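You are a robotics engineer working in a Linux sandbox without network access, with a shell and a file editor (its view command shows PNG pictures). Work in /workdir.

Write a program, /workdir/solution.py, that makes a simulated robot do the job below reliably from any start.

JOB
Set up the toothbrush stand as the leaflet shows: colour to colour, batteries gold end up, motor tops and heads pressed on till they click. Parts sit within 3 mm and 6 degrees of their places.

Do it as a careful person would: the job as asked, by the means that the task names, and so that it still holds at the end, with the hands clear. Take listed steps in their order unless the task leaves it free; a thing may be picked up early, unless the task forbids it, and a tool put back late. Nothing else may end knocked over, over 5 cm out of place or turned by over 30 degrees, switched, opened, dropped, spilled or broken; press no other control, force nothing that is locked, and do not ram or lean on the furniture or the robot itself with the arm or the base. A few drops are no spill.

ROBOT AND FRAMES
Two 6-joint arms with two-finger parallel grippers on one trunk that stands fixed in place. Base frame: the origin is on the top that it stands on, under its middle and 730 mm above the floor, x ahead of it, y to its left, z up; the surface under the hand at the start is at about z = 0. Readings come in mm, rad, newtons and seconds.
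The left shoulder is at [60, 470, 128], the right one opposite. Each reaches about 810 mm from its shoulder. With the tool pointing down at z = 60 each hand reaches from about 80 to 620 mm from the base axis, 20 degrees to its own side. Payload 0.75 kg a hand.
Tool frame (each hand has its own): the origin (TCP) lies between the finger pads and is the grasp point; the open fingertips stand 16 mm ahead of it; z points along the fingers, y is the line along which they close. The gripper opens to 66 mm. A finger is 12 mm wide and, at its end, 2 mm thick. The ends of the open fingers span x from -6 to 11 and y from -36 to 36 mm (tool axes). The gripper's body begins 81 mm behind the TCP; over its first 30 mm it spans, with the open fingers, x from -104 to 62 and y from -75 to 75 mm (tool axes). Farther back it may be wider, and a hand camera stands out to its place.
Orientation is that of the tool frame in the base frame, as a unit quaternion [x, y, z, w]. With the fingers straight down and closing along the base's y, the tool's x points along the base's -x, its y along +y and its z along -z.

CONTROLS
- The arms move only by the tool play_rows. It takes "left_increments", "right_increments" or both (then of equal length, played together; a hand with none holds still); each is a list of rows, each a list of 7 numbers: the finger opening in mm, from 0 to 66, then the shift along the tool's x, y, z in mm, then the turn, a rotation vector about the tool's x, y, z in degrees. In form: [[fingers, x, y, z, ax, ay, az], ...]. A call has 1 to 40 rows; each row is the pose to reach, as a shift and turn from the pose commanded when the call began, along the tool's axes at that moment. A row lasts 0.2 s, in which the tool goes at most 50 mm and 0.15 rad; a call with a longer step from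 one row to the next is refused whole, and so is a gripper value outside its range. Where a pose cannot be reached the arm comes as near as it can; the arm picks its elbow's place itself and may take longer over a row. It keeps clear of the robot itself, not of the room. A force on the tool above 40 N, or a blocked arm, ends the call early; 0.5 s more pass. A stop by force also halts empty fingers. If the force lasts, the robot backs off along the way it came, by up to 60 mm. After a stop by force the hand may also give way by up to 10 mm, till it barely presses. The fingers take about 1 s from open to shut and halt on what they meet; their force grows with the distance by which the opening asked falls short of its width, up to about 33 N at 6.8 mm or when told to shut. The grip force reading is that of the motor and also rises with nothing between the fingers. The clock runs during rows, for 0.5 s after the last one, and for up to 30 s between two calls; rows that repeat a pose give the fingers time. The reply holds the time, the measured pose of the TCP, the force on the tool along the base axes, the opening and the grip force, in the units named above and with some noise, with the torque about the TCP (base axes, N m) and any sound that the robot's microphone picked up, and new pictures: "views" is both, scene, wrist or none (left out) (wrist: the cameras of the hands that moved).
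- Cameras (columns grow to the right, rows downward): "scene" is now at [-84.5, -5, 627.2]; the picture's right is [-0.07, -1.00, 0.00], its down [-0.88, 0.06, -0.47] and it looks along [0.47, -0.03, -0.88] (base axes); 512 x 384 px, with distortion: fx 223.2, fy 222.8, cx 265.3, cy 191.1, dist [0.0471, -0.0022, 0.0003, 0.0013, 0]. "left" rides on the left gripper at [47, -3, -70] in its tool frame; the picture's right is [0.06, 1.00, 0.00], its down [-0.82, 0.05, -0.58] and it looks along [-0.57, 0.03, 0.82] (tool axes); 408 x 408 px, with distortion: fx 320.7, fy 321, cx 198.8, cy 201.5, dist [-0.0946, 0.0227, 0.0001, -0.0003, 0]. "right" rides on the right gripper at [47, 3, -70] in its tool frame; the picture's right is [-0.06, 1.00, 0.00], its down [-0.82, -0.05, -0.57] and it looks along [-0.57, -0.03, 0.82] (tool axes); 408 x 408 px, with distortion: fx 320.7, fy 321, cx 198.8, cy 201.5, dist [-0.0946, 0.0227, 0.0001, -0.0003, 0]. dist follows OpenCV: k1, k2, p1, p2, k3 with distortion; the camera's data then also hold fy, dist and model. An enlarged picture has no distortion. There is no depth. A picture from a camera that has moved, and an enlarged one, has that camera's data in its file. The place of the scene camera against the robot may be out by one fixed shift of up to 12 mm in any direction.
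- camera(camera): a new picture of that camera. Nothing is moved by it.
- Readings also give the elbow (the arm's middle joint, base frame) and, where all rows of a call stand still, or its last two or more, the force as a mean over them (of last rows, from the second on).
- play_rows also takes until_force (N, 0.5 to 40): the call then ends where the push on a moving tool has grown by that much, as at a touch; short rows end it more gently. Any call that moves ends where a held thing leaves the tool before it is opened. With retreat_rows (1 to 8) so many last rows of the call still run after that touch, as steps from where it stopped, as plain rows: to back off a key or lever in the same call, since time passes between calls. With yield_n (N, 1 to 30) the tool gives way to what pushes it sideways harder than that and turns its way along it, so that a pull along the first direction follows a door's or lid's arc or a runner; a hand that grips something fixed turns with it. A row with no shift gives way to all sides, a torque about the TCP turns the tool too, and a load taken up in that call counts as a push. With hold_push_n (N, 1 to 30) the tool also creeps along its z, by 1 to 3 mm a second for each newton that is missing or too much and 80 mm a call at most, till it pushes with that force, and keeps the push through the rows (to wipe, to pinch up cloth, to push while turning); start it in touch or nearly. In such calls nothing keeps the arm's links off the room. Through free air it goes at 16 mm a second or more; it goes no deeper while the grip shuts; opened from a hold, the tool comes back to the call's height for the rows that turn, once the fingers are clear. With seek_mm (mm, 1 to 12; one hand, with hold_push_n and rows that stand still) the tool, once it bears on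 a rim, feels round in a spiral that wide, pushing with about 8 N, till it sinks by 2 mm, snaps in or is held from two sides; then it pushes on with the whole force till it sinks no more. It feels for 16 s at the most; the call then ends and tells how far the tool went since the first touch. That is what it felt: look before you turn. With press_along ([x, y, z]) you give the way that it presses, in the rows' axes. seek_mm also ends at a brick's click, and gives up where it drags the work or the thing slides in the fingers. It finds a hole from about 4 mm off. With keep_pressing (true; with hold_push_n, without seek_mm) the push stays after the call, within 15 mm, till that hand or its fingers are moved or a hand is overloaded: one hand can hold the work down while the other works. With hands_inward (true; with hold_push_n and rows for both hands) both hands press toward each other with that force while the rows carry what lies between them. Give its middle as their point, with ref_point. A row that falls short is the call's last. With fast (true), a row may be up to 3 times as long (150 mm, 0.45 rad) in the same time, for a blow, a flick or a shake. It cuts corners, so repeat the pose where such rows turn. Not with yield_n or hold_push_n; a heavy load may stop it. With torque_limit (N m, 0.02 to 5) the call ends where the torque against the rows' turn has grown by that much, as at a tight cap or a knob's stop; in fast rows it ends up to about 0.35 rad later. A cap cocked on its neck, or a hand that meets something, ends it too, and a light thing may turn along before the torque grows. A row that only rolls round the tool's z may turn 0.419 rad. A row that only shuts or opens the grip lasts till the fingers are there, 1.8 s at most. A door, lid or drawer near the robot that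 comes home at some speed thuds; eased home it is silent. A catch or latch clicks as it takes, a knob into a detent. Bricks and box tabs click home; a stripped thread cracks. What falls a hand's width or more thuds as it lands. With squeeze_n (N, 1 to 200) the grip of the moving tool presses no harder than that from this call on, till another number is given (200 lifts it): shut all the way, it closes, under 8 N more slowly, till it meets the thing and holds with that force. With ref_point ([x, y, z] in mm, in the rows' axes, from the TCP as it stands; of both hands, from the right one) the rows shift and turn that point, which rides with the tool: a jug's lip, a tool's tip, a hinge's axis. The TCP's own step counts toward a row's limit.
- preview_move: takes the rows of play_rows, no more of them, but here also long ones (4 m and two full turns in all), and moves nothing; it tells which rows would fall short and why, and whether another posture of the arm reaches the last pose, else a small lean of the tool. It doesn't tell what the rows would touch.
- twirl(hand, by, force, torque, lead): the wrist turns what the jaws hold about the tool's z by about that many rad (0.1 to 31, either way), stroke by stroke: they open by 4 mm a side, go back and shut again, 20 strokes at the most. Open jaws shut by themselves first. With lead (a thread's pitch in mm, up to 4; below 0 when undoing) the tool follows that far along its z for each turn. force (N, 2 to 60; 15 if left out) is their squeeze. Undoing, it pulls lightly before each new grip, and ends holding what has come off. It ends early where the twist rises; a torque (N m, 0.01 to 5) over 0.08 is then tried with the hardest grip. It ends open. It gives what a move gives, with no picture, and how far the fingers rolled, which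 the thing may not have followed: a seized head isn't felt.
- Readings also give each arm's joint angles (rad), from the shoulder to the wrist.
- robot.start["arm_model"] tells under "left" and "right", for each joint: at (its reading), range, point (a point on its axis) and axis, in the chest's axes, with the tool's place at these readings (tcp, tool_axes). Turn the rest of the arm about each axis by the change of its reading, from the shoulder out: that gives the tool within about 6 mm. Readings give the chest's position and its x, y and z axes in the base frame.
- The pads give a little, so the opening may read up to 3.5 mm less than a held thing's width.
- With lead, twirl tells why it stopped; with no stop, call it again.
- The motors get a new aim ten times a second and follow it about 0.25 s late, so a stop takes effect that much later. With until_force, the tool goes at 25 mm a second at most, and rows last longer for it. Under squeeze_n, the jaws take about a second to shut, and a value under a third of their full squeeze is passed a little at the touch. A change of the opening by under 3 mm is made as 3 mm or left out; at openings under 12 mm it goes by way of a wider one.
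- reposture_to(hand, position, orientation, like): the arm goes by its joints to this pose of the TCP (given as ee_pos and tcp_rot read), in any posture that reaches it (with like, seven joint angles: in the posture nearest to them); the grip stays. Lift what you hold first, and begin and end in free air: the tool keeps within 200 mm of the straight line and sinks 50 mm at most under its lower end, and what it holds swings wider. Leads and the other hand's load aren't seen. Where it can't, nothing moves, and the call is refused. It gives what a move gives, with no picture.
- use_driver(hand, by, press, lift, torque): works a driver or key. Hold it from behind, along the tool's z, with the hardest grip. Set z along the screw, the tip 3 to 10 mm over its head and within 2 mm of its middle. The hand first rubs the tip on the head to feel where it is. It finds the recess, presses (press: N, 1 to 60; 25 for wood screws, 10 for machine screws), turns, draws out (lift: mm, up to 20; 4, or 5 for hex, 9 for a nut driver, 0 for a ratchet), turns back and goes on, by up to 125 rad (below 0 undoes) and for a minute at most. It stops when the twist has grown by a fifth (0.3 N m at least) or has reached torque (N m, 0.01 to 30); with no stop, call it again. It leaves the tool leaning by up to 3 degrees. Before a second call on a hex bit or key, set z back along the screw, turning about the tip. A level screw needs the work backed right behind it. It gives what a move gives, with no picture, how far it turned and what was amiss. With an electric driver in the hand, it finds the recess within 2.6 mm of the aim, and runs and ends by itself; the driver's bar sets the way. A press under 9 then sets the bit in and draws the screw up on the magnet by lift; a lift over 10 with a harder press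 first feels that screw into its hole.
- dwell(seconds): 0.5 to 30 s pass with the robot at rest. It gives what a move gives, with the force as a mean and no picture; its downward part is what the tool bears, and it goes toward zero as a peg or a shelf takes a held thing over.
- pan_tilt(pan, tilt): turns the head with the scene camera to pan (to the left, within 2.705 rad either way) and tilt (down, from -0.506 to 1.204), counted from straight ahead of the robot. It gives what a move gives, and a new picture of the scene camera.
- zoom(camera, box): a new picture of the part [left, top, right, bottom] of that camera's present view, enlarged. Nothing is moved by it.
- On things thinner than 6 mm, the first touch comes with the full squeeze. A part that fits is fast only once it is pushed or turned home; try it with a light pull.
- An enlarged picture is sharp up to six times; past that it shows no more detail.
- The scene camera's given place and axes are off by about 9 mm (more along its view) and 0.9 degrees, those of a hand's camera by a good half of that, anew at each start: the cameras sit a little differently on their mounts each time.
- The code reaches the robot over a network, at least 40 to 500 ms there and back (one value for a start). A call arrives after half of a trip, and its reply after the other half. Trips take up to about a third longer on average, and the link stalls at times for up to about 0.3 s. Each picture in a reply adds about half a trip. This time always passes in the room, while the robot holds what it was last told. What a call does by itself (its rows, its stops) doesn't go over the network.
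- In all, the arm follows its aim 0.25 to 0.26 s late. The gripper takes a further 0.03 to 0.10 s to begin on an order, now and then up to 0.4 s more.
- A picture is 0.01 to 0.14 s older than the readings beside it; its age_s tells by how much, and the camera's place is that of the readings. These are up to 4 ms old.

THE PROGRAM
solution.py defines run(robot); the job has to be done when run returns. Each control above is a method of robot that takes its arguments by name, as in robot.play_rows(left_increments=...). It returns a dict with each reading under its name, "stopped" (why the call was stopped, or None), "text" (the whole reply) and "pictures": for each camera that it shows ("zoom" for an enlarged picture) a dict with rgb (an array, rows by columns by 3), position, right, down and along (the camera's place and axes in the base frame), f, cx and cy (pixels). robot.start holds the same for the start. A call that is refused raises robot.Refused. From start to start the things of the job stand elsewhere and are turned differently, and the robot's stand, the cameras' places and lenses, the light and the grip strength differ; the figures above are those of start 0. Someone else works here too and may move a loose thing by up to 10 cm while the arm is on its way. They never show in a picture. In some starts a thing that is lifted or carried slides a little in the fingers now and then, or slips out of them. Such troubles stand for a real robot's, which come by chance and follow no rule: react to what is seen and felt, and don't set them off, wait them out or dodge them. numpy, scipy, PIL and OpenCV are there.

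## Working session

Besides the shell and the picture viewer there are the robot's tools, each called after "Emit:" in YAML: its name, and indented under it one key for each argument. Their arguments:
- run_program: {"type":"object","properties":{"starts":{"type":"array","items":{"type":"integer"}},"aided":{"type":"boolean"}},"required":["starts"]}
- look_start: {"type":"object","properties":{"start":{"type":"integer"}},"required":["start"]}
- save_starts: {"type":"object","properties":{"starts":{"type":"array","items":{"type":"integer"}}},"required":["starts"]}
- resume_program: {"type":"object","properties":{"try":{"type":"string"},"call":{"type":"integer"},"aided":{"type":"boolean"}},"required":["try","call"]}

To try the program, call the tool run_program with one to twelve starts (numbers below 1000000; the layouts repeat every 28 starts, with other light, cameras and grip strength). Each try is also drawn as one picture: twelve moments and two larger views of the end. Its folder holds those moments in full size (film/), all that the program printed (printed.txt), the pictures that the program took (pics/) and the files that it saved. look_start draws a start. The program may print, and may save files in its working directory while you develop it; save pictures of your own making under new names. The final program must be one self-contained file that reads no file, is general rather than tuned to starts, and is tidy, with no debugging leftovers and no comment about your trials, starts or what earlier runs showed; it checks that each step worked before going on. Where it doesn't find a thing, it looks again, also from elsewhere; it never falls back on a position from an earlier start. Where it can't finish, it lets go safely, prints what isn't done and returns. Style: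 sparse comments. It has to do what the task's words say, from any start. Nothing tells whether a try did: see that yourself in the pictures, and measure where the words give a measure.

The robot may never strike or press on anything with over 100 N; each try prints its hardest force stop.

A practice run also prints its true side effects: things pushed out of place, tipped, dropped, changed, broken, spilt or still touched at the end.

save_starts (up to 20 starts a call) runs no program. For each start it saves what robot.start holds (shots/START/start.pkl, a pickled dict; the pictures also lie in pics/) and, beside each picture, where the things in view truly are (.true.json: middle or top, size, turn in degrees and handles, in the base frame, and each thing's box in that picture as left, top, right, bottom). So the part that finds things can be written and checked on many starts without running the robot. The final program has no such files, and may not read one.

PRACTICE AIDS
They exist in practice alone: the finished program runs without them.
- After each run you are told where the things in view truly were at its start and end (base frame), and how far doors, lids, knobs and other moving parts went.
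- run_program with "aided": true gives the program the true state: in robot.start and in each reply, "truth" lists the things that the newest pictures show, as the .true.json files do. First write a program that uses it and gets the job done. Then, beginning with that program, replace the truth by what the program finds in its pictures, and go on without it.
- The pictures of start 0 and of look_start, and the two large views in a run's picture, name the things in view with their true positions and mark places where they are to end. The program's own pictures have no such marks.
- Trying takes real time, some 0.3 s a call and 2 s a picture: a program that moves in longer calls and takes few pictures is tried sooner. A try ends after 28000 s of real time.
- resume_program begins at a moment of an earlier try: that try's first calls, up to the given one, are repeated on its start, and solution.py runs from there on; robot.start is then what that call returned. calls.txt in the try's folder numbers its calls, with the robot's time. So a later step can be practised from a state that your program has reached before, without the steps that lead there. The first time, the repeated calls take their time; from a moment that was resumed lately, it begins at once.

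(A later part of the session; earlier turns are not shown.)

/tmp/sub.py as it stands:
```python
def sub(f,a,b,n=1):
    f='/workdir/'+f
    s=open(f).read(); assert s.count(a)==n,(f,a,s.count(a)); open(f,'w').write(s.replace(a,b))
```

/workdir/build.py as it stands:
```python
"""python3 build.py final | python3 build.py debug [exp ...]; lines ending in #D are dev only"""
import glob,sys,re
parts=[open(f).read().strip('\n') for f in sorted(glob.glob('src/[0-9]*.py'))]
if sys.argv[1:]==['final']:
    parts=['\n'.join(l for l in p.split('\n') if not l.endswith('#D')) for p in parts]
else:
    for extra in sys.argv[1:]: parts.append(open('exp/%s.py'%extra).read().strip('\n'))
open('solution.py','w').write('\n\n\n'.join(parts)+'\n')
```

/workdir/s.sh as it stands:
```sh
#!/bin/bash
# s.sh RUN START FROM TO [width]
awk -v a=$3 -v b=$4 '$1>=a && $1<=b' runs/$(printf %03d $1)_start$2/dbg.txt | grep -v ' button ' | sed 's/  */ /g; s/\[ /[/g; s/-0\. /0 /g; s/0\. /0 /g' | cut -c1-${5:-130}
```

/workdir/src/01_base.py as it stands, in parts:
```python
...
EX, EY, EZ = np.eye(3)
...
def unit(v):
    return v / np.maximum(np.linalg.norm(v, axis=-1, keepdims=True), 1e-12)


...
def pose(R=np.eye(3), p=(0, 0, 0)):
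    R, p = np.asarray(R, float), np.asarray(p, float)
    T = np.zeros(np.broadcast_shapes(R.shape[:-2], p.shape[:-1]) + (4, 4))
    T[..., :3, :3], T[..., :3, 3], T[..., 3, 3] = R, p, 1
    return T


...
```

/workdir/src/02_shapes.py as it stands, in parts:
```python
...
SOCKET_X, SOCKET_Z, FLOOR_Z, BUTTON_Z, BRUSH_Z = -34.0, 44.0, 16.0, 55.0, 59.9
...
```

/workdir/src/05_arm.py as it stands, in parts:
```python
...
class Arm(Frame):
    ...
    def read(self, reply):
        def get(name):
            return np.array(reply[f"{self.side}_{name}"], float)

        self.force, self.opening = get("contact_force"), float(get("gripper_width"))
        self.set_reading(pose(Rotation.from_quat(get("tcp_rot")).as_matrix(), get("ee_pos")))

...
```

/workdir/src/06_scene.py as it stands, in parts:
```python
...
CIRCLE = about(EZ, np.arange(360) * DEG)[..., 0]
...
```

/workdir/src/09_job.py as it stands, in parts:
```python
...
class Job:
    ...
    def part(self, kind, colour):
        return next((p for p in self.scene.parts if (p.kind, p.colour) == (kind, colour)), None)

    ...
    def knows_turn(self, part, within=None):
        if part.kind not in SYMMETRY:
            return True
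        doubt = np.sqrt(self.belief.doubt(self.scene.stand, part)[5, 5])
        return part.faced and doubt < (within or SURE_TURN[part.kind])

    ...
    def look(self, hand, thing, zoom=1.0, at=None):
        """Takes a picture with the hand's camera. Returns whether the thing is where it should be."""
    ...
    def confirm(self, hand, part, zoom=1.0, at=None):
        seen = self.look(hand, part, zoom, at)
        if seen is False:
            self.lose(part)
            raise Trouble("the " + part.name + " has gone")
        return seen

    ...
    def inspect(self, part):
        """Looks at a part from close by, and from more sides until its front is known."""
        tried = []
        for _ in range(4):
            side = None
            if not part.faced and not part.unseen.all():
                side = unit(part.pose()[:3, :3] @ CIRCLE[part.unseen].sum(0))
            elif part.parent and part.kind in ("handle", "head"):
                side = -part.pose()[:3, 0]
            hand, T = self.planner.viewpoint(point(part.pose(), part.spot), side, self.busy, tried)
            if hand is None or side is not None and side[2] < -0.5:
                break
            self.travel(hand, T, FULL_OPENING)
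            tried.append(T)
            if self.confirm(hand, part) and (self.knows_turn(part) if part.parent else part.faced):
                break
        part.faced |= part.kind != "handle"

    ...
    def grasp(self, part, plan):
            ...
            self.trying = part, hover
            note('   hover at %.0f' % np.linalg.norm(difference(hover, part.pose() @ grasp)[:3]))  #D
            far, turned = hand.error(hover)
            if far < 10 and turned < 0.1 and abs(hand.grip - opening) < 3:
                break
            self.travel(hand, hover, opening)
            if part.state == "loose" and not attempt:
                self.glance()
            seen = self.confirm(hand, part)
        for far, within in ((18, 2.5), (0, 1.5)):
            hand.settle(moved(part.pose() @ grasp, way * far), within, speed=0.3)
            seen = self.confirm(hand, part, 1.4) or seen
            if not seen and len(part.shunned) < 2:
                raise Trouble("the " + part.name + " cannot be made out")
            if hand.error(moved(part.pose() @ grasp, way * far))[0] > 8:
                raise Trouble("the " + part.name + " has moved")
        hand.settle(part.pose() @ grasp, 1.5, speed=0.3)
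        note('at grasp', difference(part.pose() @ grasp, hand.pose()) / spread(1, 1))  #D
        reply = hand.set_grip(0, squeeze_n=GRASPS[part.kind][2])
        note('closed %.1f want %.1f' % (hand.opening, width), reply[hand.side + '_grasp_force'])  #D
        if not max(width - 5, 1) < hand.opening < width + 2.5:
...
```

```bash
cd /workdir && cp -r src src_bak8 && cat > /tmp/ed.py <<'E'
exec(open('exp/sub.py').read())
sub('src/09_job.py','''        tried = []
        for _ in range(4):
            side = None
            if not part.faced and not part.unseen.all():
                side = unit(part.pose()[:3, :3] @ CIRCLE[part.unseen].sum(0))
            elif part.parent and part.kind in ("handle", "head"):
                side = -part.pose()[:3, 0]''','''        tried, mark = [], part.parent and {"handle": BUTTON_Z, "head": BRUSH_Z - 20}.get(part.kind)
        for _ in range(4):
            side = None
            if not part.faced and not part.unseen.all():
                side = unit(part.pose()[:3, :3] @ CIRCLE[part.unseen].sum(0))
            elif mark:
                side = -part.pose()[:3, 0]''')
sub('src/09_job.py','''            if self.confirm(hand, part) and (self.knows_turn(part) if part.parent else part.faced):
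                break''','''            seen = self.confirm(hand, part)
            if mark:
                seen = self.look(hand, part, 2.4, EZ * mark) or seen
            if seen and (self.knows_turn(part) if part.parent else part.faced):
                break''')
E
python3 /tmp/ed.py; grep -n "BRUSH_Z\b" src/02_shapes.py | head -3; cat src/07_hand.py; cat b.sh; cat exp/e8.py
```

```text
9:SOCKET_X, SOCKET_Z, FLOOR_Z, BUTTON_Z, BRUSH_Z = -34.0, 44.0, 16.0, 55.0, 59.9
159:    brush = [piece(sideways(-2.1, BRUSH_Z, 6.85), sideways(3.2, BRUSH_Z, 6.85), WHITE),
160:             piece(sideways(-10.35, BRUSH_Z, 5.95), sideways(-2.1, BRUSH_Z, 5.95), WHITE, OTHER)]
# Moving a hand and taking pictures.

FULL_OPENING = 66.0
STIFFNESS = np.array([87, 265, 227, 45, 75, 25]) * 1000.0  # of the joints, in N mm per rad


class Stopped(Trouble):
    """The robot ended a move early."""


def weight_levers(q):
    """The torque of the arm's own weight on each joint, in units of about 1 N m."""
    frames = links(q)
    elbow, wrist, tool = frames[2][:3, 3], frames[3][:3, 3], frames[6][:3, 3]
    masses = [(1, 0.8, elbow / 2), (3, 0.9, (elbow + wrist) / 2), (6, 1.0, 0.6 * wrist + 0.4 * tool)]
    motion = twists(q)
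    return sum(-0.00981 * mass * (motion[2] + np.cross(motion[3:].T, at)[:, 2]) * (np.arange(6) < n + 1)
               for n, mass, at in masses)


class Lag:
    """Learns how far each joint rests from its command: sag, a bias and a band of friction."""

    def __init__(self):
        self.terms = np.array([[0, 0, 0.2], [0.12, 0, 0.55], [0.14, 0, 0.45],
                               [0.5, 0, 0.15], [0.3, 0, 0.15], [0, 0, 0.3]]) * DEG
        self.P = np.array([np.diag(np.array([sag, 0.2, 0.12]) * DEG) ** 2
                           for sag in (0, 0.04, 0.04, 0.3, 0.3, 0)])

    @staticmethod
    def features(q, way):
        return np.c_[weight_levers(q), np.ones(6), -way]

    def at(self, q, way):
        return (self.terms * self.features(q, way)).sum(1)

    def learn(self, q, way, lag):
        self.P[:, 1, 1] += (0.07 * DEG) ** 2
        x = self.features(q, way)
        Px = (self.P @ x[..., None])[..., 0]
        gain = Px / ((Px * x).sum(1) + (0.08 * DEG) ** 2)[:, None] * (np.abs(way) > 0.9)[:, None]
        self.terms += gain * np.clip(lag - self.at(q, way), -0.6 * DEG, 0.6 * DEG)[:, None]
        self.P -= gain[:, :, None] * Px[:, None]


class Hand(Arm):
    def __init__(self, belief, robot, side):
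        super().__init__(belief, robot.start, side)
        self.robot, self.pair = robot, [self]
        self.lag = Lag()
        self.aim = None
        self.grip = self.width = FULL_OPENING
        self.park = pose(DOWN, (250, self.sign * 470, 270))

    def call(self, name, **arguments):
        try:
            reply = getattr(self.robot, name)(**arguments)
        except self.robot.Refused as refusal:
            self.aim = None
            raise Stopped(refusal) from None
        if self.held and any(word in str(reply.get("heard")) for word in ("snap", "click")):
            self.held.clicked = True
        if name != "zoom":
            for hand in self.pair:
                hand.read(reply)
        return reply

    def resync(self):
        """Makes the commanded pose known by commanding the present one outright."""
        aim = self.mount @ links(self.q - self.lag.at(self.q, np.zeros(6)))[-1]
        self.call("reposture_to", hand=self.side, position=aim[:3, 3].tolist(),
                  orientation=Rotation.from_matrix(aim[:3, :3]).as_quat().tolist())
        self.aim = aim

    def play(self, aims, grips, **options):
        """Plays poses for the motors, each with an opening."""
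        lead = difference(self.aim, aims[0])
        count = int(max(np.linalg.norm(lead[:3]) / 45, np.linalg.norm(lead[3:]) / 0.14))
        if count:
            shares = np.arange(1, count + 1)[:, None] / (count + 1)
            aims, grips = np.vstack([nudged(self.aim, shares * lead), aims]), np.r_[[self.grip] * count, grips]
        for first in range(0, len(aims), 40):
            steps = inverse(self.aim) @ aims[first:first + 40]
            rows = np.c_[np.clip(grips[first:first + 40], 0, FULL_OPENING), steps[:, :3, 3],
                         turn_of(steps[:, :3, :3]) / DEG]
            reply = self.call("play_rows", **{self.side + "_increments": rows.tolist()}, **options)
            self.aim, self.grip = aims[first:first + 40][-1], rows[-1, 0]
            if reply["stopped"] or "out of reach" in reply["text"]:
                self.aim = None
                raise Stopped(reply["stopped"] or "out of reach")
        return reply

    def drive(self, path, speed=1.0, grip=None, free=True):
        """Goes through joint readings, with the commands set off by the expected lag."""
        if self.aim is None:
            self.resync()
        path = np.vstack([self.q, np.clip(path, LOW + 2 * DEG, HIGH - 2 * DEG)])
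        steps = (lambda T: inverse(T[:-1]) @ T[1:])(links(path)[-1])
        lengths = np.max([np.linalg.norm(steps[:, :3, 3], axis=1) / 36,
                          np.linalg.norm(turn_of(steps[:, :3, :3]), axis=1) / 0.11,
                          np.abs(np.diff(path, axis=0)).max(1) / 0.16], 0) / speed + 1e-6
        lengths *= np.interp(path[1:, 2], [STRETCHED, 1.0], [2.2, 1])
        total = lengths.sum()
        pace = np.ones(int(total + 1 + 1.4 * (total > 1)))
        pace[[0, -1]] = 0.3
        way, aims, before = np.zeros(6), [], self.q
        for s in np.cumsum(pace) / pace.sum() * total:
            q = np.array([np.interp(s, np.r_[0, np.cumsum(lengths)], column) for column in path.T])
            way = np.clip(way + (q - before) / (0.04 * DEG), -1, 1)
            aims.append(q - self.lag.at(q, way))
            before = q
        grip = self.grip if grip is None else grip
        aims.append(aims[-1])
        reply = self.play(self.mount @ links(np.array(aims))[-1], np.full(len(aims), grip))
        lag = wrap(self.q - aims[-1])
        if np.abs(lag - self.lag.at(self.q, way)).max() > 5 * DEG:
            note('DESYNC', lag / DEG)  #D
            self.aim = None
            raise Stopped("the " + self.side + " hand does not follow")
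        if free:
            self.lag.learn(self.q, way, lag)
        return reply

    def push(self, q, at, force):
        """Stays at the readings q and bears down on the point `at` with about that force."""
        motion = twists(q + self.offset())
        lever = motion[2] + np.cross(motion[3:].T, point(inverse(self.parent.pose()), at))[:, 2]
        torque = -force * lever
        aim = q - self.lag.at(q, np.clip(torque / 1000, -1, 1)) + torque / STIFFNESS
        if self.aim is None:
            self.resync()
        self.play(self.mount @ links(np.array([aim] * 3))[-1], [self.grip] * 3)

    def feel_down(self, depth):
        """Sinks by up to that depth, until the tool meets something."""
        if self.aim is None:
            self.resync()
        aims = moved(self.aim, -EZ * np.arange(0, depth + 5, 5)[:, None])
        self.play(aims, np.full(len(aims), self.grip), until_force=8)

    def line(self, T, start=None):
        """Joint readings along the straight way to a true pose."""
        start = self.pose() if start is None else start
        step = difference(start, T)
        count = 1 + int(max(np.linalg.norm(step[:3]) / 12, np.linalg.norm(step[3:]) / 0.08))
        return self.solve(nudged(start, np.linspace(0, 1, count + 1)[1:, None] * step))

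    def error(self, T, at=np.zeros(3)):
        """How far the tool's point `at` and its axes are from where T would have them."""
        return (np.linalg.norm(point(T, at) - point(self.pose(), at)),
                np.linalg.norm(difference(self.pose(), T)[3:]))

    def settle(self, T, within=0.7, at=np.zeros(3), speed=0.5):
        for _ in range(6):
            far, turned = self.error(T, at)
            if far < within and turned < within * DEG:
                return True
            self.drive(self.line(T), speed)
        return self.error(T, at)[0] < 2 * within

    def set_grip(self, opening, **options):
        if self.aim is None:
            self.resync()
        aim = self.mount @ links(self.q - self.lag.at(self.q, np.zeros(6)))[-1]
        return self.play(np.array([aim] * 4), [self.grip] + [opening] * 3, **options)

    def view(self, at=None, zoom=1.0):
        """A picture from the hand's camera, enlarged about a point of the base frame."""
        f, centre = self.lens
        size = np.array(self.robot.start["pictures"][self.side]["rgb"].shape[1::-1])
        half = size / zoom / 2
        if at is not None:
            seen = point(inverse(self.camera.pose()), at)
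            centre = centre + f * seen[:2] / max(seen[2], 1)
        centre = np.clip(centre, half, size - half)
        box_ = np.r_[centre - half, centre + half].tolist()
        picture = self.call("zoom", camera=self.side, box=box_)["pictures"]["zoom"]
        self.set_reading(seen_from(picture) @ inverse(self.eye))
        return View(self.camera, picture["rgb"], picture["f"], (picture["cx"], picture["cy"]))


class Head(Frame):
    """The scene camera, turned once to where it has the whole table in view."""

    def __init__(self, belief, robot):
        self.robot = robot
        self.wide = robot.pan_tilt(pan=0.15, tilt=1.0)["pictures"]["scene"]
        super().__init__(belief, None, seen_from(self.wide), spread(8, 0.8))

    def view(self, points, f=1100):
        """An enlarged view that takes in the points, stitched from as many pictures as needed."""
        seen = apply(inverse(self.pose()), points)
        seen = (seen[:, :2] / seen[:, 2:]).clip([-1, -0.55], [1, 0.55]) * f
        wide = self.wide
        tile = np.array(wide["rgb"].shape[1::-1])
        count = np.ceil((np.ptp(seen, axis=0) + 60 * (f < 1000)) / (tile - 24)).astype(int).clip(1)
        size = count * (tile - 24)
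        centre = size / 2 - (seen.min(0) + seen.max(0)) / 2
        whole = np.zeros((size[1], size[0], 3), np.float32)
        for place in itertools.product(*map(range, count)):
            ray = ((np.array(place) + 0.5) * (tile - 24) - centre) / f
            k1, k2 = wide["dist"][:2]
            at = wide["f"] * ray * (1 + k1 * (ray @ ray) + k2 * (ray @ ray) ** 2) + (wide["cx"], wide["cy"])
            half = tile * wide["f"] / f / 2
            at = np.clip(at, half, tile - half)
            picture = self.robot.zoom(camera="scene", box=np.r_[at - half, at + half].tolist())["pictures"]["zoom"]
            scale = f / picture["f"]
            to_whole = np.c_[np.eye(2) * scale, centre - scale * np.array([picture["cx"], picture["cy"]])]
            layer = cv2.warpAffine(np.float32(picture["rgb"]) + 1, to_whole, tuple(size),
                                   flags=cv2.INTER_LINEAR, borderValue=(np.nan,) * 3)
            new = ~np.isnan(layer[..., 0])
            shared = new & (whole[..., 0] > 0)
            gain = whole[shared].mean(0) / layer[shared].mean(0) if shared.sum() > 200 else 1
            whole[new] = layer[new] * gain
        return View(self, np.uint8(whole.clip(0, 255)), f, centre)
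#!/bin/bash
# b.sh RUN start... : troubles in brief
r=$(printf %03d $1); shift
for s in "$@"; do echo "== $s"; grep -E 'TROUB|TWISTED|LOST|ASIDE|GLANCE|STOP|SOUND heard [^s]|DESYNC|seek|searched|^[0-9]* time|missing .+[a-z]|Error' runs/${r}_start$s/dbg.txt | sed 's/  */ /g; s/TROUBLE/!/' | cut -c1-90 | awk '{k=$0; sub(/^[0-9]+ /,"",k); gsub(/[0-9.]+/,"",k); if(k==p){n++} else if(k==pp){n++} else {if(n)printf "(+%d) ",n; n=0; printf "%s | ",$0}; pp=p; p=k} END{print ""}'; done
def run(robot):
    def f():
        job=Job(Recorder(robot)); job.prepare(); job.work(); job.finish(); checkpoint(job,job.scene.stand); summary(job)
    guarded(f)
```

```bash
cd /workdir && python3 build.py debug e8 && python3 -m py_compile solution.py; df -h /workdir | tail -1; du -sh runs
```

```text
/dev/vda        252G   13G   69G  16% /
12G	runs
```

Emit:
run_program:
  starts: [33,39,40,41,43,44]

```text
start 33: the program ran to its end; ended at 1617 s after 912 calls; force stops 0; side effects: none; picture: runs/031_start33/film.png
truly, at the start (base frame, mm): red brush handle middle [280.0, 213.0, 47.0], turned -90.0 degrees; black brush battery middle [310.0, 285.0, 33.0], turned 145.0 degrees; yellow brush handle middle [280.0, 321.0, 47.0], turned -90.0 degrees; black brush battery middle [329.0, 231.0, 33.0], turned -13.0 degrees; green brush handle middle [273.0, 97.0, 27.0], turned -20.0 degrees; black brush battery middle [255.0, 284.0, 33.0], turned 151.0 degrees; blue brush handle middle [352.0, 305.0, 47.0], turned -57.0 degrees; black brush battery middle [297.0, 149.0, 33.0], turned -14.0 degrees; orange rinse beaker middle [363.0, 158.0, 46.0], turned 21.0 degrees; teal toothpaste tube middle [311.0, -363.0, 63.0], turned -74.0 degrees; red motor top middle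 [359.0, -345.0, 21.0], turned 74.0 degrees; red brush head middle [213.0, -361.0, 41.0], turned -90.0 degrees; yellow motor top middle [447.0, -305.0, 13.0], turned 142.0 degrees; yellow brush head middle [213.0, -307.0, 41.0], turned -90.0 degrees; green motor top middle [305.0, -310.0, 21.0], turned -109.0 degrees; green brush head middle [213.0, -253.0, 41.0], turned -90.0 degrees
truly, at the end (base frame, mm): red brush handle middle [241.0, 61.0, 55.0], turned -92.0 degrees; black brush battery middle [241.0, 61.0, 83.0], turned 128.0 degrees; yellow brush handle middle [241.0, 7.0, 55.0], turned -90.0 degrees; black brush battery middle [241.0, -101.0, 83.0], turned -84.0 degrees; green brush handle middle [241.0, -47.0, 55.0], turned -89.0 degrees; blue brush handle middle [241.0, -101.0, 55.0], turned -89.0 degrees; black brush battery middle [241.0, -48.0, 83.0], turned 13.0 degrees; orange rinse beaker middle [303.0, 34.0, 54.0], turned 8.0 degrees; teal toothpaste tube middle [302.0, -73.0, 71.0], turned -92.0 degrees; red motor top middle [241.0, 61.0, 124.0], turned 99.0 degrees; red brush head middle [240.0, 61.0, 171.0], turned -89.0 degrees; yellow motor top middle [241.0, 7.0, 124.0], turned -112.0 degrees; yellow brush head middle [240.0, 7.0, 171.0], turned -87.0 degrees; green motor top middle [241.0, -47.0, 124.0], turned 9.0 degrees; green brush head middle [240.0, -47.0, 171.0], turned -91.0 degrees; blue motor top middle [241.0, -101.0, 124.0], turned -134.0 degrees

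start 39: the program ran to its end; ended at 1393 s after 778 calls; force stops 0; side effects: none; picture: runs/031_start39/film.png
truly, at the start (base frame, mm): red brush handle middle [364.0, 350.0, 47.0], turned 34.0 degrees; black brush battery middle [316.0, 371.0, 33.0], turned -23.0 degrees; yellow brush handle middle [302.0, 414.0, 47.0], turned 123.0 degrees; black brush battery middle [248.0, 335.0, 33.0], turned -80.0 degrees; green brush handle middle [344.0, 235.0, 47.0], turned -60.0 degrees; black brush battery middle [291.0, 308.0, 33.0], turned -45.0 degrees; blue brush handle middle [394.0, 412.0, 47.0], turned 89.0 degrees; black brush battery middle [252.0, 195.0, 7.0], turned 1.0 degrees; orange rinse beaker middle [440.0, 323.0, 46.0], turned 176.0 degrees; teal toothpaste tube middle [437.0, -167.0, 63.0], turned -49.0 degrees; red motor top middle [350.0, -194.0, 21.0], turned -126.0 degrees; red brush head middle [263.0, -261.0, 41.0], turned -90.0 degrees; yellow motor top middle [378.0, -143.0, 21.0], turned -141.0 degrees; yellow brush head middle [263.0, -207.0, 41.0], turned -90.0 degrees; green motor top middle [366.0, -87.0, 21.0], turned -26.0 degrees; green brush head middle [263.0, -153.0, 41.0], turned -90.0 degrees
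truly, at the end (base frame, mm): red brush handle middle [291.0, 161.0, 55.0], turned -89.0 degrees; black brush battery middle [291.0, 161.0, 83.0], turned -61.0 degrees; yellow brush handle middle [291.0, 107.0, 55.0], turned -90.0 degrees; green brush handle middle [291.0, 53.0, 55.0], turned -91.0 degrees; black brush battery middle [290.0, 53.0, 83.0], turned -49.0 degrees; blue brush handle middle [291.0, -1.0, 55.0], turned -90.0 degrees; orange rinse beaker middle [352.0, 135.0, 54.0], turned 166.0 degrees; teal toothpaste tube middle [353.0, 27.0, 71.0], turned -89.0 degrees; red motor top middle [291.0, 161.0, 124.0], turned -60.0 degrees; red brush head middle [289.0, 161.0, 171.0], turned -89.0 degrees; yellow motor top middle [291.0, 107.0, 124.0], turned -116.0 degrees; yellow brush head middle [290.0, 107.0, 171.0], turned -91.0 degrees; green motor top middle [291.0, 53.0, 124.0], turned -51.0 degrees; green brush head middle [289.0, 53.0, 171.0], turned -91.0 degrees; blue motor top middle [291.0, -1.0, 124.0], turned -132.0 degrees; blue brush head middle [289.0, -1.0, 171.0], turned -90.0 degrees

start 40: the program ran to its end; ended at 1227 s after 768 calls; force stops 0; side effects: none; picture: runs/031_start40/film.png
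truly, at the start (base frame, mm): red brush handle middle [328.0, 463.0, 47.0], turned -4.0 degrees; black brush battery middle [264.0, 361.0, 33.0], turned 138.0 degrees; yellow brush handle middle [229.0, 504.0, 47.0], turned -103.0 degrees; black brush battery middle [285.0, 489.0, 33.0], turned 105.0 degrees; green brush handle middle [371.0, 449.0, 47.0], turned -94.0 degrees; black brush battery middle [217.0, 371.0, 33.0], turned -91.0 degrees; blue brush handle middle [283.0, 424.0, 47.0], turned -91.0 degrees; black brush battery middle [258.0, 324.0, 33.0], turned -43.0 degrees; orange rinse beaker middle [382.0, 327.0, 46.0], turned -73.0 degrees; teal toothpaste tube middle [442.0, -25.0, 37.0], turned -90.0 degrees; red motor top middle [356.0, -153.0, 21.0], turned 65.0 degrees; red brush head middle [213.0, -211.0, 41.0], turned -90.0 degrees; yellow motor top middle [320.0, -223.0, 21.0], turned 10.0 degrees; yellow brush head middle [213.0, -157.0, 41.0], turned -90.0 degrees; green motor top middle [286.0, -83.0, 21.0], turned -44.0 degrees; green brush head middle [213.0, -103.0, 41.0], turned -90.0 degrees
truly, at the end (base frame, mm): red brush handle middle [241.0, 211.0, 55.0], turned -91.0 degrees; black brush battery middle [241.0, 49.0, 83.0], turned 136.0 degrees; yellow brush handle middle [241.0, 157.0, 55.0], turned -87.0 degrees; black brush battery middle [241.0, 211.0, 83.0], turned 32.0 degrees; green brush handle middle [241.0, 103.0, 55.0], turned -88.0 degrees; blue brush handle middle [241.0, 49.0, 55.0], turned -90.0 degrees; black brush battery middle [241.0, 102.0, 83.0], turned -39.0 degrees; orange rinse beaker middle [303.0, 184.0, 54.0], turned -81.0 degrees; teal toothpaste tube middle [302.0, 77.0, 71.0], turned -89.0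 degrees; red motor top middle [241.0, 211.0, 124.0], turned -31.0 degrees; red brush head middle [240.0, 211.0, 171.0], turned -88.0 degrees; yellow motor top middle [241.0, 157.0, 124.0], turned -125.0 degrees; yellow brush head middle [239.0, 157.0, 171.0], turned -90.0 degrees; green motor top middle [241.0, 103.0, 124.0], turned -161.0 degrees; green brush head middle [239.0, 103.0, 171.0], turned -91.0 degrees; blue motor top middle [241.0, 49.0, 124.0], turned -67.0 degrees

start 41: the program ran to its end; ended at 1755 s after 993 calls; force stops 1, the hardest at 49 N; side effects: none; picture: runs/031_start41/film.png
truly, at the start (base frame, mm): red brush handle middle [300.0, 418.0, 47.0], turned 171.0 degrees; black brush battery middle [249.0, 508.0, 33.0], turned -123.0 degrees; yellow brush handle middle [330.0, 521.0, 47.0], turned -90.0 degrees; black brush battery middle [252.0, 558.0, 25.0], turned -41.0 degrees; green brush handle middle [393.0, 342.0, 47.0], turned -124.0 degrees; black brush battery middle [377.0, 548.0, 33.0], turned -114.0 degrees; blue brush handle middle [321.0, 481.0, 47.0], turned 4.0 degrees; black brush battery middle [278.0, 323.0, 25.0], turned -55.0 degrees; orange rinse beaker middle [406.0, 461.0, 46.0], turned 151.0 degrees; teal toothpaste tube middle [505.0, -75.0, 11.0], turned 69.0 degrees; red motor top middle [319.0, -23.0, 21.0], turned 160.0 degrees; red brush head middle [263.0, -161.0, 41.0], turned -90.0 degrees; yellow motor top middle [506.0, -113.0, 13.0], turned -147.0 degrees; yellow brush head middle [263.0, -107.0, 41.0], turned -90.0 degrees; green motor top middle [432.0, 93.0, 13.0], turned -101.0 degrees; green brush head middle [263.0, -53.0, 41.0], turned -90.0 degrees
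truly, at the end (base frame, mm): red brush handle middle [366.0, 315.0, 39.0], turned -116.0 degrees; black brush battery middle [291.0, 207.0, 83.0], turned -144.0 degrees; yellow brush handle middle [291.0, 207.0, 55.0], turned -91.0 degrees; black brush battery middle [291.0, 152.0, 83.0], turned -41.0 degrees; green brush handle middle [291.0, 153.0, 55.0], turned -90.0 degrees; black brush battery middle [365.0, 316.0, 67.0], turned -133.0 degrees; blue brush handle middle [291.0, 99.0, 55.0], turned -90.0 degrees; black brush battery middle [291.0, 99.0, 83.0], turned -62.0 degrees; orange rinse beaker middle [353.0, 233.0, 54.0], turned 155.0 degrees; teal toothpaste tube middle [352.0, 126.0, 71.0], turned 89.0 degrees; red motor top middle [366.0, 315.0, 108.0], turned 51.0 degrees; red brush head middle [364.0, 316.0, 156.0], turned -129.0 degrees; yellow motor top middle [291.0, 207.0, 124.0], turned -148.0 degrees; yellow brush head middle [289.0, 207.0, 171.0], turned -90.0 degrees; green motor top middle [291.0, 153.0, 124.0], turned 139.0 degrees; green brush head middle [289.0, 153.0, 171.0], turned -88.0 degrees
Not done: the red head does not face the front.

start 43: the program ran to its end; ended at 1652 s after 845 calls; force stops 0; side effects: none; picture: runs/031_start43/film.png
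truly, at the start (base frame, mm): red brush handle middle [330.0, 313.0, 47.0], turned -90.0 degrees; black brush battery middle [364.0, 408.0, 33.0], turned 86.0 degrees; yellow brush handle middle [312.0, 494.0, 13.0], turned -1.0 degrees; black brush battery middle [265.0, 480.0, 7.0], turned 0.0 degrees; green brush handle middle [422.0, 174.0, 13.0], turned 180.0 degrees; black brush battery middle [399.0, 436.0, 33.0], turned -41.0 degrees; blue brush handle middle [330.0, 367.0, 47.0], turned -90.0 degrees; black brush battery middle [233.0, 240.0, 33.0], turned -67.0 degrees; orange rinse beaker middle [442.0, 354.0, 46.0], turned 75.0 degrees; teal toothpaste tube middle [423.0, -124.0, 63.0], turned -17.0 degrees; red motor top middle [475.0, -184.0, 13.0], turned 12.0 degrees; red brush head middle [263.0, -261.0, 41.0], turned -90.0 degrees; yellow motor top middle [407.0, -290.0, 21.0], turned -19.0 degrees; yellow brush head middle [263.0, -207.0, 41.0], turned -90.0 degrees; green motor top middle [315.0, -77.0, 21.0], turned 135.0 degrees; green brush head middle [263.0, -153.0, 41.0], turned -90.0 degrees
truly, at the end (base frame, mm): red brush handle middle [291.0, 161.0, 55.0], turned -89.0 degrees; black brush battery middle [291.0, -1.0, 83.0], turned 104.0 degrees; yellow brush handle middle [291.0, 107.0, 55.0], turned -88.0 degrees; green brush handle middle [291.0, 53.0, 55.0], turned -91.0 degrees; black brush battery middle [291.0, 161.0, 83.0], turned -41.0 degrees; blue brush handle middle [291.0, -1.0, 55.0], turned -90.0 degrees; black brush battery middle [291.0, 107.0, 83.0], turned -71.0 degrees; orange rinse beaker middle [353.0, 133.0, 54.0], turned 67.0 degrees; teal toothpaste tube middle [354.0, 25.0, 71.0], turned 91.0 degrees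; red motor top middle [291.0, 161.0, 124.0], turned 159.0 degrees; red brush head middle [290.0, 161.0, 171.0], turned -89.0 degrees; yellow motor top middle [291.0, 107.0, 124.0], turned -161.0 degrees; yellow brush head middle [289.0, 107.0, 171.0], turned -88.0 degrees; green motor top middle [291.0, 53.0, 124.0], turned -80.0 degrees; green brush head middle [289.0, 53.0, 171.0], turned -90.0 degrees; blue motor top middle [291.0, -1.0, 124.0], turned 32.0 degrees

start 44: the program ran to its end; ended at 1744 s after 858 calls; force stops 0; side effects: none; picture: runs/031_start44/film.png
truly, at the start (base frame, mm): red brush handle middle [400.0, 228.0, 47.0], turned -3.0 degrees; black brush battery middle [252.0, 334.0, 7.0], turned 0.0 degrees; yellow brush handle middle [300.0, 161.0, 47.0], turned -8.0 degrees; black brush battery middle [294.0, 211.0, 33.0], turned -109.0 degrees; green brush handle middle [372.0, 46.0, 27.0], turned -3.0 degrees; black brush battery middle [265.0, 163.0, 33.0], turned -90.0 degrees; blue brush handle middle [345.0, 184.0, 47.0], turned -91.0 degrees; black brush battery middle [472.0, 249.0, 7.0], turned -91.0 degrees; orange rinse beaker middle [401.0, 321.0, 42.0], turned -25.0 degrees; teal toothpaste tube middle [415.0, -222.0, 63.0], turned 65.0 degrees; red motor top middle [320.0, -416.0, 21.0], turned 171.0 degrees; red brush head middle [263.0, -411.0, 41.0], turned -90.0 degrees; yellow motor top middle [511.0, -294.0, 13.0], turned 170.0 degrees; yellow brush head middle [263.0, -357.0, 41.0], turned -90.0 degrees; green motor top middle [321.0, -355.0, 21.0], turned -151.0 degrees; green brush head middle [263.0, -303.0, 41.0], turned -90.0 degrees
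truly, at the end (base frame, mm): red brush handle middle [291.0, 11.0, 55.0], turned -89.0 degrees; yellow brush handle middle [291.0, -43.0, 55.0], turned -91.0 degrees; black brush battery middle [291.0, 11.0, 83.0], turned -102.0 degrees; green brush handle middle [291.0, -97.0, 55.0], turned -88.0 degrees; blue brush handle middle [291.0, -151.0, 55.0], turned -90.0 degrees; black brush battery middle [291.0, -150.0, 83.0], turned -87.0 degrees; orange rinse beaker middle [353.0, -17.0, 54.0], turned -87.0 degrees; teal toothpaste tube middle [353.0, -125.0, 71.0], turned 90.0 degrees; red motor top middle [291.0, 11.0, 124.0], turned -174.0 degrees; red brush head middle [289.0, 11.0, 171.0], turned -86.0 degrees; yellow motor top middle [291.0, -43.0, 124.0], turned -6.0 degrees; yellow brush head middle [289.0, -43.0, 171.0], turned -91.0 degrees; green motor top middle [291.0, -97.0, 124.0], turned 140.0 degrees; green brush head middle [289.0, -97.0, 171.0], turned -91.0 degrees; blue motor top middle [291.0, -151.0, 124.0], turned -36.0 degrees; blue brush head middle [290.0, -151.0, 171.0], turned -94.0 degrees
```

```bash
cd /workdir && ./b.sh 31 33 39 40 41 43 44; grep -n "red handle" runs/031_start41/dbg.txt | cut -c1-170 | head -50
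```

```text
== 33
165 GLANCE battery 54 | 165 ! the battery has been moved | 189 STOPPED stopped in row 6 (right hand): the held thing left the tool; the commanded pos | 189 ! stopped in row 6 (right hand): the held thing left the tool; the commanded pose is n | 207 GLANCE battery 60 | 207 ! the battery has been moved | (+2) 333 ! the battery has gone | 518 STOPPED stopped in row 6 (right hand): the held thing left the tool; the commanded pos | 518 ! stopped in row 6 (right hand): the held thing left the tool; the commanded pose is n | 592 searched seat [ 3.8 -1.9 2.7 -1.5] | (+1) 883 TWISTED red handle [1. 4.1] [-1.7 1. ] | 897 ! no free way for the left hand | (+1) 912 time 1634 | 
== 39
477 searched seat [1.1 0.3 0.8 0.9] | 503 TWISTED blue handle [-6.4] [0.3] | 743 searched seat [ 1.1 -2.2 1.2 1.8] | 778 time 1355 | 
== 40
407 searched seat [ 1.6 -1. 0.5 -6.4] | 427 searched seat [ 0.7 -0.3 0.5 0.8] | 429 TWISTED tube [-6.8] [0.8] | 580 TWISTED blue handle [ 1.5 -9. ] [ 4.5 -5.9] | 678 searched seat [ 0.4 -0.7 0.5 0.9] | 725 TWISTED red handle [0.8 3.9] [-1.1 1.7] | 738 TWISTED green handle [ 0.5 -5.6] [ 2.2 -3.7] | 738 ! no free way for the left hand | 767 TWISTED blue handle [4.1 4.6] [-0.1 -0. ] | 768 time 1312 | 
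== 41
476 searched seat [ 1.9 -1.3 1.1 6.1] | (+1) 498 TWISTED tube [5.5] [0.1] | 694 ! the red head does not go in | 697 STOPPED stopped in row 12 (left hand): the force on the tool passed its limit at 49 N  | 697 ! stopped in row 12 (left hand): the force on the tool passed its limit at 49 N (the r | 728 searched seat [10.1 15.4 6.4 -1.1] | 770 searched True 270 | 772 ! the tube has gone | (+5) 878 ! the tube cannot be made out | 951 searched seat [ 0.5 -0.6 0.5 -1.9] | 993 time 1804 | 
== 43
17 survey 1 missing ['battery'] | 310 seek battery False 102 | (+5) 322 seek battery True 108 | 528 searched seat [ 1.5 -1.8 1. 1.1] | (+1) 558 TWISTED tube [5.5] [1.5] | (+1) 845 time 1546 | 
== 44
48 ASIDE green handle | 378 STOPPED stopped in row 6 (right hand): the held thing left the tool; the commanded pos | 378 ! stopped in row 6 (right hand): the held thing left the tool; the commanded pose is n | (+2) 591 searched seat [ 0.8 -0.8 0.3 -0.1] | 794 TWISTED green handle [-4. -2.6] [1.4 2.8] | 828 searched seat [ 1.6 -1.5 0.4 0.4] | 858 time 1614 | 
92:117 ===== red handle 189s
94:119 plan red handle cost 0.4 left tilt 0 at 65 room 20.0
97:123 plan red handle cost 0.4 left tilt 0 at 65 room 20.0
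103:131    button red handle yaw -188.5 (-0.3) sigma 1.2 score 0.88 off -12
106:133    button red handle yaw -89.8 (0.2) sigma 1.3 score 0.87 off -12
108:135    button red handle yaw -89.1 (0.3) sigma 1.2 score 0.88 off -12
113:140    button red handle yaw -91.6 (-1.9) sigma 2.0 score 0.84 off -20
115:140 SET red handle [ 0.9  0.5  1.  -0.7] False
160:176    button red handle yaw -89.9 (0.5) sigma 2.5 score 0.73 off -52
182:196    button red handle yaw -89.8 (0.5) sigma 1.8 score 0.84 off -11
188:201    button red handle yaw -89.8 (0.4) sigma 2.2 score 0.80 off -9
332:341    button red handle yaw -90.3 (0.2) sigma 2.4 score 0.74 off 51
452:474    button red handle yaw -90.0 (-0.9) sigma 2.1 score 0.76 off -33
456:474    button red handle yaw -91.8 (-2.0) sigma 2.0 score 0.81 off -34
461:480    button red handle yaw -90.7 (-0.2) sigma 1.4 score 0.84 off -5
464:481    button red handle yaw -90.5 (0.3) sigma 1.0 score 0.89 off -5
472:484 REVIEW [('tube', '5.5', '0.8'), ('red handle', '-0.3', '0.8'), ('yellow handle', '-1.2', '1.0'), ('green handle', '0.3', '0.8'), ('blue handle', '-0.4', '1.2')]
620:604    button red handle yaw -88.6 (2.0) sigma 2.4 score 0.77 off -30
790:767 REVIEW [('tube', '32.0', '3.8'), ('red handle', '-0.2', '4.1'), ('yellow handle', '-0.8', '0.5'), ('green handle', '0.3', '0.6'), ('blue handle', '-0.5', '0.8'), 
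1021:992 REVIEW [('tube', '-1.6', '0.6'), ('red handle', '-0.2', '5.7'), ('yellow handle', '-1.2', '0.5'), ('green handle', '-0.0', '0.6'), ('blue handle', '-0.4', '0.9')
1029:993 end red handle set [295.9 258.7  54.2] tilt 0.3 yaw -90.4
```

View /workdir/runs/031_start41/film.png

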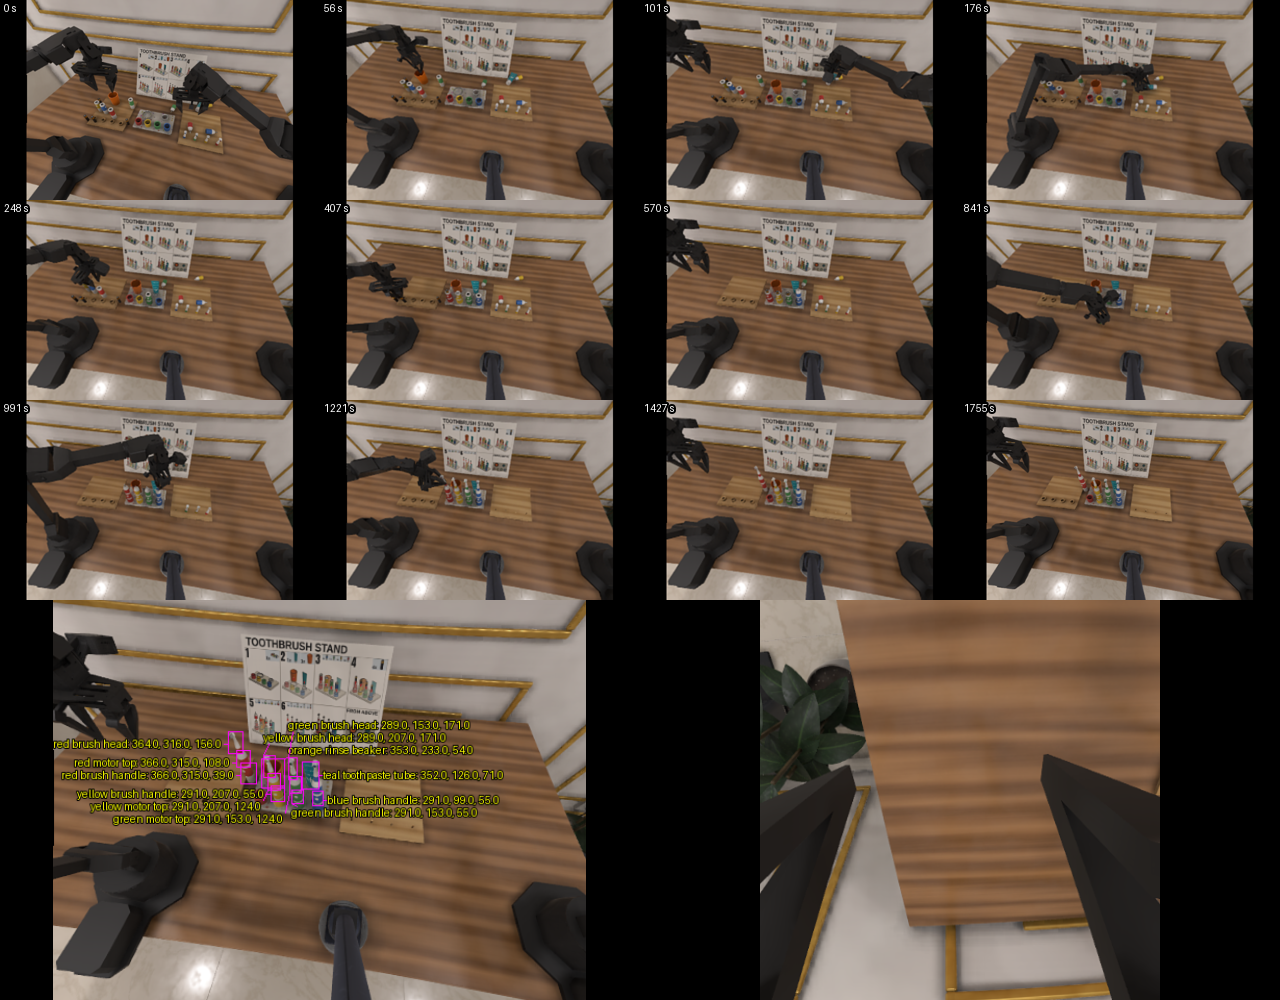

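```bash
cd /workdir && ./s.sh 31 41 655 730 200 | grep -v button
```

```text
655 entered [1.8 -1.4 7.1 -0.2 -0.2 0.1] [2.1 1.4 7.5]
656 down [4.9 -3. 7. -1.1 -1.1 0.3] [1.4 -1.7 15.2]
657 v225 True d [0.1 -0.1 0.1 0.5 0.7 0.3] cam 0.2 n7 
657 seen down [4.8 -3.7 7.7 -0.7 -0.5 0.7]
660 v226 True d [0 0 0 0.3 0.3 0.1] cam 0.2 n10 
660 hover [0.4 -0.8 21. 0.2 0.2 0.4]
661 entered [1.9 -1.1 7.1 0 0.1 0.2] [0.8 -1.2 5.6]
662 down [5.4 -2.9 6.8 -0.9 -0.8 0.7] [-1.8 2. 13.9]
663 v227 True d [0.1 -0.2 0.1 0.8 0.5 0.2] cam 0.3 n9 
663 seen down [5.3 -3.5 8. -0.2 -0.3 0.9]
666 v228 True d [0.1 -0.1 0.1 0.6 0.3 0.2] cam 0.5 n12 
666 hover [0.2 -1.2 22.2 0.2 0.4 0.1]
668 v229 True d [0 -0.1 0 0.3 0.1 0.2] cam 0.2 n12 
668 hover [-0.9 -1.3 20.5 0.3 0.5 -0.1]
670 v230 True d [0 0 0 0.1 0 0 ] cam 0.2 n12 
670 hover [-0.1 -0.6 21.8 -0.1 -0.1 0.2]
671 entered [6.3 -2.7 15.9 -1. -1.1 0.8] [-1.7 0.5 14.9]
674 v231 True d [0 0 0 0 0 0.1] cam 0.2 n9 
676 v232 True d [0 0 0 0.1 0.1 0.1] cam 0.1 n12 
676 hover [0.5 -1.3 19.6 0.4 0.1 0.2]
678 v233 True d [0 0 0 0 0 0.1] cam 0.2 n12 
678 hover [-0.9 -0.6 21.9 0.2 -0.4 0.1]
680 v234 True d [0 0 0 0 0 0.1] cam 0.3 n11 
680 hover [0.5 -0.3 18.4 0 0.3 0.1]
681 entered [4.9 -2.7 15.4 -1.1 -1.1 0.5] [2.2 0 12.6]
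684 v235 True d [0 0 0 0 0 0.] cam 0.1 n12 
684 hover [1.1 -0.6 19.2 -0.1 0.5 0.4]
686 v236 True d [0 0 0 0 0 0.1] cam 0.2 n12 
686 hover [0.5 0.5 23. -0.2 -0.4 0.5]
687 entered [5.1 -1.8 15.7 -1. -1.3 0.6] [0.7 1.6 13.1]
690 v237 True d [0 0 0 0 0 0.1] cam 0.2 n12 
690 hover [0 -0.6 21.1 0 -0.1 0.2]
691 entered [2.5 -1.2 9.5 -0.3 -0.1 0.3] [-0.4 -2.2 8.7]
692 down [4.7 -4.1 7. -1.1 -0.9 0.2] [1.4 -1.1 14.6]
693 v238 True d [0 -0.1 0 0.3 0.2 0.2] cam 0.3 n9 
693 seen down [4.6 -4.7 7.8 -1. -0.6 0.5]
694 TROUBLE the red head does not go in
696 v239 True d [0 0 0 0.1 0 -0.1] cam 0.3 n6 
697 STOPPED stopped in row 12 (left hand): the force on the tool passed its limit at 49 N (the readings are from after the stop); the commanded pose is now the measured one
697 SOUND heard snap
697 TROUBLE stopped in row 12 (left hand): the force on the tool passed its limit at 49 N (the readings are from after the stop); the commanded pose is now the measured one
714 survey 240 missing []
714 ===== stand 1400s
726 survey 241 missing []
728 v242 False d [7.6 0 11.4 0.6 -0.2 -0.3] cam 12.7 n1 GONE stand tube beaker blue head 
728 searched seat [10.1 15.4 6.4 -1.1]
730 v243 None d [-7.3 3.4 4. -0.2 0 -0.8] cam 9.8 n3 GONE red head red top 
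```

```bash
cd /workdir && for f in runs/031_start*/dbg.txt; do echo "== $f"; awk '/=====/{h=($0~/head/)} h&&/ entered| down|PERCHED|TROUB| press|SET .* True/{sub(/^[0-9]+ +/,""); gsub(/ +/," "); gsub(/\[ /,"["); if($1=="entered"||$1=="down"||$1=="seen"){ n=split($0,a,/[][]/); split(a[2],v," "); printf "%s(%.1f,%.1f,t%.1f) ",substr($1,1,1),sqrt(v[1]^2+v[2]^2),v[3],sqrt(v[4]^2+v[5]^2)} else if($1=="press"){printf "p%s ",$2} else print $0}' $f; done
```

```text
== runs/031_start33/dbg.txt
e(1.1,7.7,t0.1) d(1.1,3.2,t0.6) s(1.5,2.9,t0.7) PERCHED green head [3. 2.1 2.5 -0.6]
p6 p10 p14 SET green head [0.1 0. 0.2 -0.7] True
e(1.5,8.1,t0.3) d(2.9,3.0,t0.8) s(3.7,3.5,t0.7) PERCHED blue head [2.8 1.8 2.5 -0.4]
p6 p10 p14 SET blue head [0. -0.1 0.2 0.5] True
e(0.2,8.5,t0.4) d(1.2,2.5,t0.8) s(1.7,2.5,t0.4) PERCHED yellow head [2.9 0.8 1.8 -2.4]
p6 p10 p14 SET yellow head [0.1 -0. 0.3 2. ] True
e(1.2,-1.7,t0.0) e(0.9,8.5,t0.3) d(1.8,3.1,t0.6) s(0.7,3.8,t0.6) PERCHED red head [2.9 1.9 2.8 -2.1]
p6 p10 p14 SET red head [0.1 -0.1 0.2 1.7] True
== runs/031_start39/dbg.txt
e(1.6,9.6,t0.4) d(2.9,5.6,t0.9) s(2.8,5.4,t0.8) PERCHED blue head [2.3 2.9 2. 0.3]
p6 p10 p14 SET blue head [0.1 0. 0.2 -3.1] True
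e(0.9,10.2,t0.6) d(1.8,4.4,t1.1) s(0.9,4.0,t1.2) PERCHED green head [2.3 2.8 2.3 -0.5]
p6 p10 p14 SET green head [0.1 -0.1 0.4 2.1] True
e(0.9,-0.7,t0.2) e(1.6,8.4,t0.6) d(2.5,3.2,t1.0) s(0.9,3.6,t1.2) PERCHED red head [1.1 3.1 2. 1.1]
p6 p10 p14 SET red head [0.2 -0. 0.5 1.6] True
e(1.6,0.1,t0.3) e(1.7,9.0,t0.4) d(2.1,3.2,t0.8) s(1.4,2.8,t0.8) PERCHED yellow head [0.5 4.5 0.8 -0.4]
p6 p10 p14 p18 SET yellow head [0.2 0. 0.4 -0.5] True
== runs/031_start40/dbg.txt
e(1.0,6.4,t0.4) d(1.8,3.1,t0.9) s(0.7,4.7,t1.2) PERCHED blue head [3.1 1.9 2.9 -1.9]
p6 p10 p14 SET blue head [0.1 -0.2 0.2 -17.3] True
e(1.0,8.8,t0.2) d(3.7,4.4,t0.9) s(3.3,5.1,t1.2) PERCHED green head [0.3 5.5 1.3 -1.2]
p6 p10 p14 SET green head [0.1 -0.2 0.2 -0.3] True
e(1.5,7.9,t0.3) d(3.6,4.0,t1.1) s(4.4,4.3,t1.2) PERCHED yellow head [2.2 2.9 1.9 -30. ]
PERCHED yellow head [2.7 1.5 2.7 1.8]
p6 p10 p14 SET yellow head [0.1 -0.2 0.2 3.3] True
e(2.1,10.0,t0.6) d(5.0,6.9,t2.1) s(5.7,7.4,t1.3) PERCHED red head [0.1 6.7 1.2 -1.2]
p6 p10 p14 SET red head [0.1 -0.1 0.2 -2.8] True
== runs/031_start41/dbg.txt
e(0.9,8.4,t0.3) d(1.4,3.7,t0.6) s(1.4,3.6,t0.9) PERCHED blue head [3.3 1.5 2.6 -0.3]
p6 p10 p14 SET blue head [0.1 -0.1 0.3 -0.3] True
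e(1.2,7.4,t0.3) d(3.6,5.5,t1.3) s(3.2,6.4,t1.4) PERCHED green head [0.3 5.9 1.6 1.6]
p6 p10 p14 SET green head [0.1 -0. 0.2 0.7] True
e(1.1,6.8,t0.1) d(3.7,4.5,t1.1) s(3.8,5.1,t1.3) PERCHED yellow head [0.4 5.3 1. 6.1]
p6 p10 p14 SET yellow head [0.1 -0.1 0.4 0.7] True
e(5.6,15.7,t1.6) e(2.3,7.1,t0.3) d(5.7,7.0,t1.6) s(6.1,7.7,t0.9) e(2.2,7.1,t0.1) d(6.1,6.8,t1.2) s(6.4,8.0,t0.4) e(6.9,15.9,t1.5) e(5.6,15.4,t1.6) e(5.4,15.7,t1.6) e(2.8,9.5,t0.3) d(6.2,7.0,t1.4) s(6.6,7.8,t1.2) TROUBLE the red head does not go in
TROUBLE stopped in row 12 (left hand): the force on the tool passed its limit at 49 N (the readings are from after the stop); the commanded pose is now the measured one
== runs/031_start43/dbg.txt
e(1.4,7.9,t0.4) d(2.4,3.9,t1.1) s(2.2,3.0,t1.0) PERCHED blue head [3.2 1.6 2.5 -0.4]
p6 p10 p14 SET blue head [0.1 -0. 0.3 1.1] True
e(0.6,10.1,t0.5) d(2.3,4.4,t1.3) s(2.5,5.6,t1.2) PERCHED green head [3.4 2. 2.5 0.5]
p6 p10 p14 SET green head [0.2 -0. 0.3 0.5] True
e(0.5,-1.1,t0.1) e(0.8,7.9,t0.4) d(1.7,3.6,t0.8) s(0.7,3.5,t0.6) PERCHED red head [2.4 2. 1.5 0.4]
p6 p10 p14 SET red head [0.1 -0.1 0.3 0.5] True
e(0.2,-0.5,t0.2) e(0.9,7.4,t0.4) d(3.3,3.3,t0.9) s(2.6,2.5,t0.8) PERCHED yellow head [0.4 4.7 0.8 -1.2]
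p6 p10 p14 SET yellow head [0.1 -0. 0.3 1.6] True
== runs/031_start44/dbg.txt
e(0.8,7.0,t0.1) d(2.3,2.1,t0.8) s(1.9,2.0,t1.1) PERCHED green head [2.7 0.9 2.4 0.3]
p6 p10 SET green head [0.1 -0.1 0.2 -1.2] True
e(0.5,8.5,t0.3) d(2.1,2.5,t0.9) s(1.8,2.3,t0.2) PERCHED yellow head [0.4 3.9 0.8 -1.6]
p6 p10 p14 SET yellow head [0.2 0. 0.3 22.4] True
e(2.6,7.6,t0.1) d(0.7,5.0,t0.7) s(1.7,4.4,t0.9) PERCHED blue head [2.9 3.7 4.3 0.9]
p6 p10 p14 SET blue head [0.2 0. 0.3 0.6] True
e(0.5,8.2,t0.4) d(1.7,4.1,t0.9) s(1.6,3.9,t1.1) PERCHED red head [2.8 2.7 3.2 -2.2]
p6 p10 p14 SET red head [0.1 0.1 0.3 2. ] True
```

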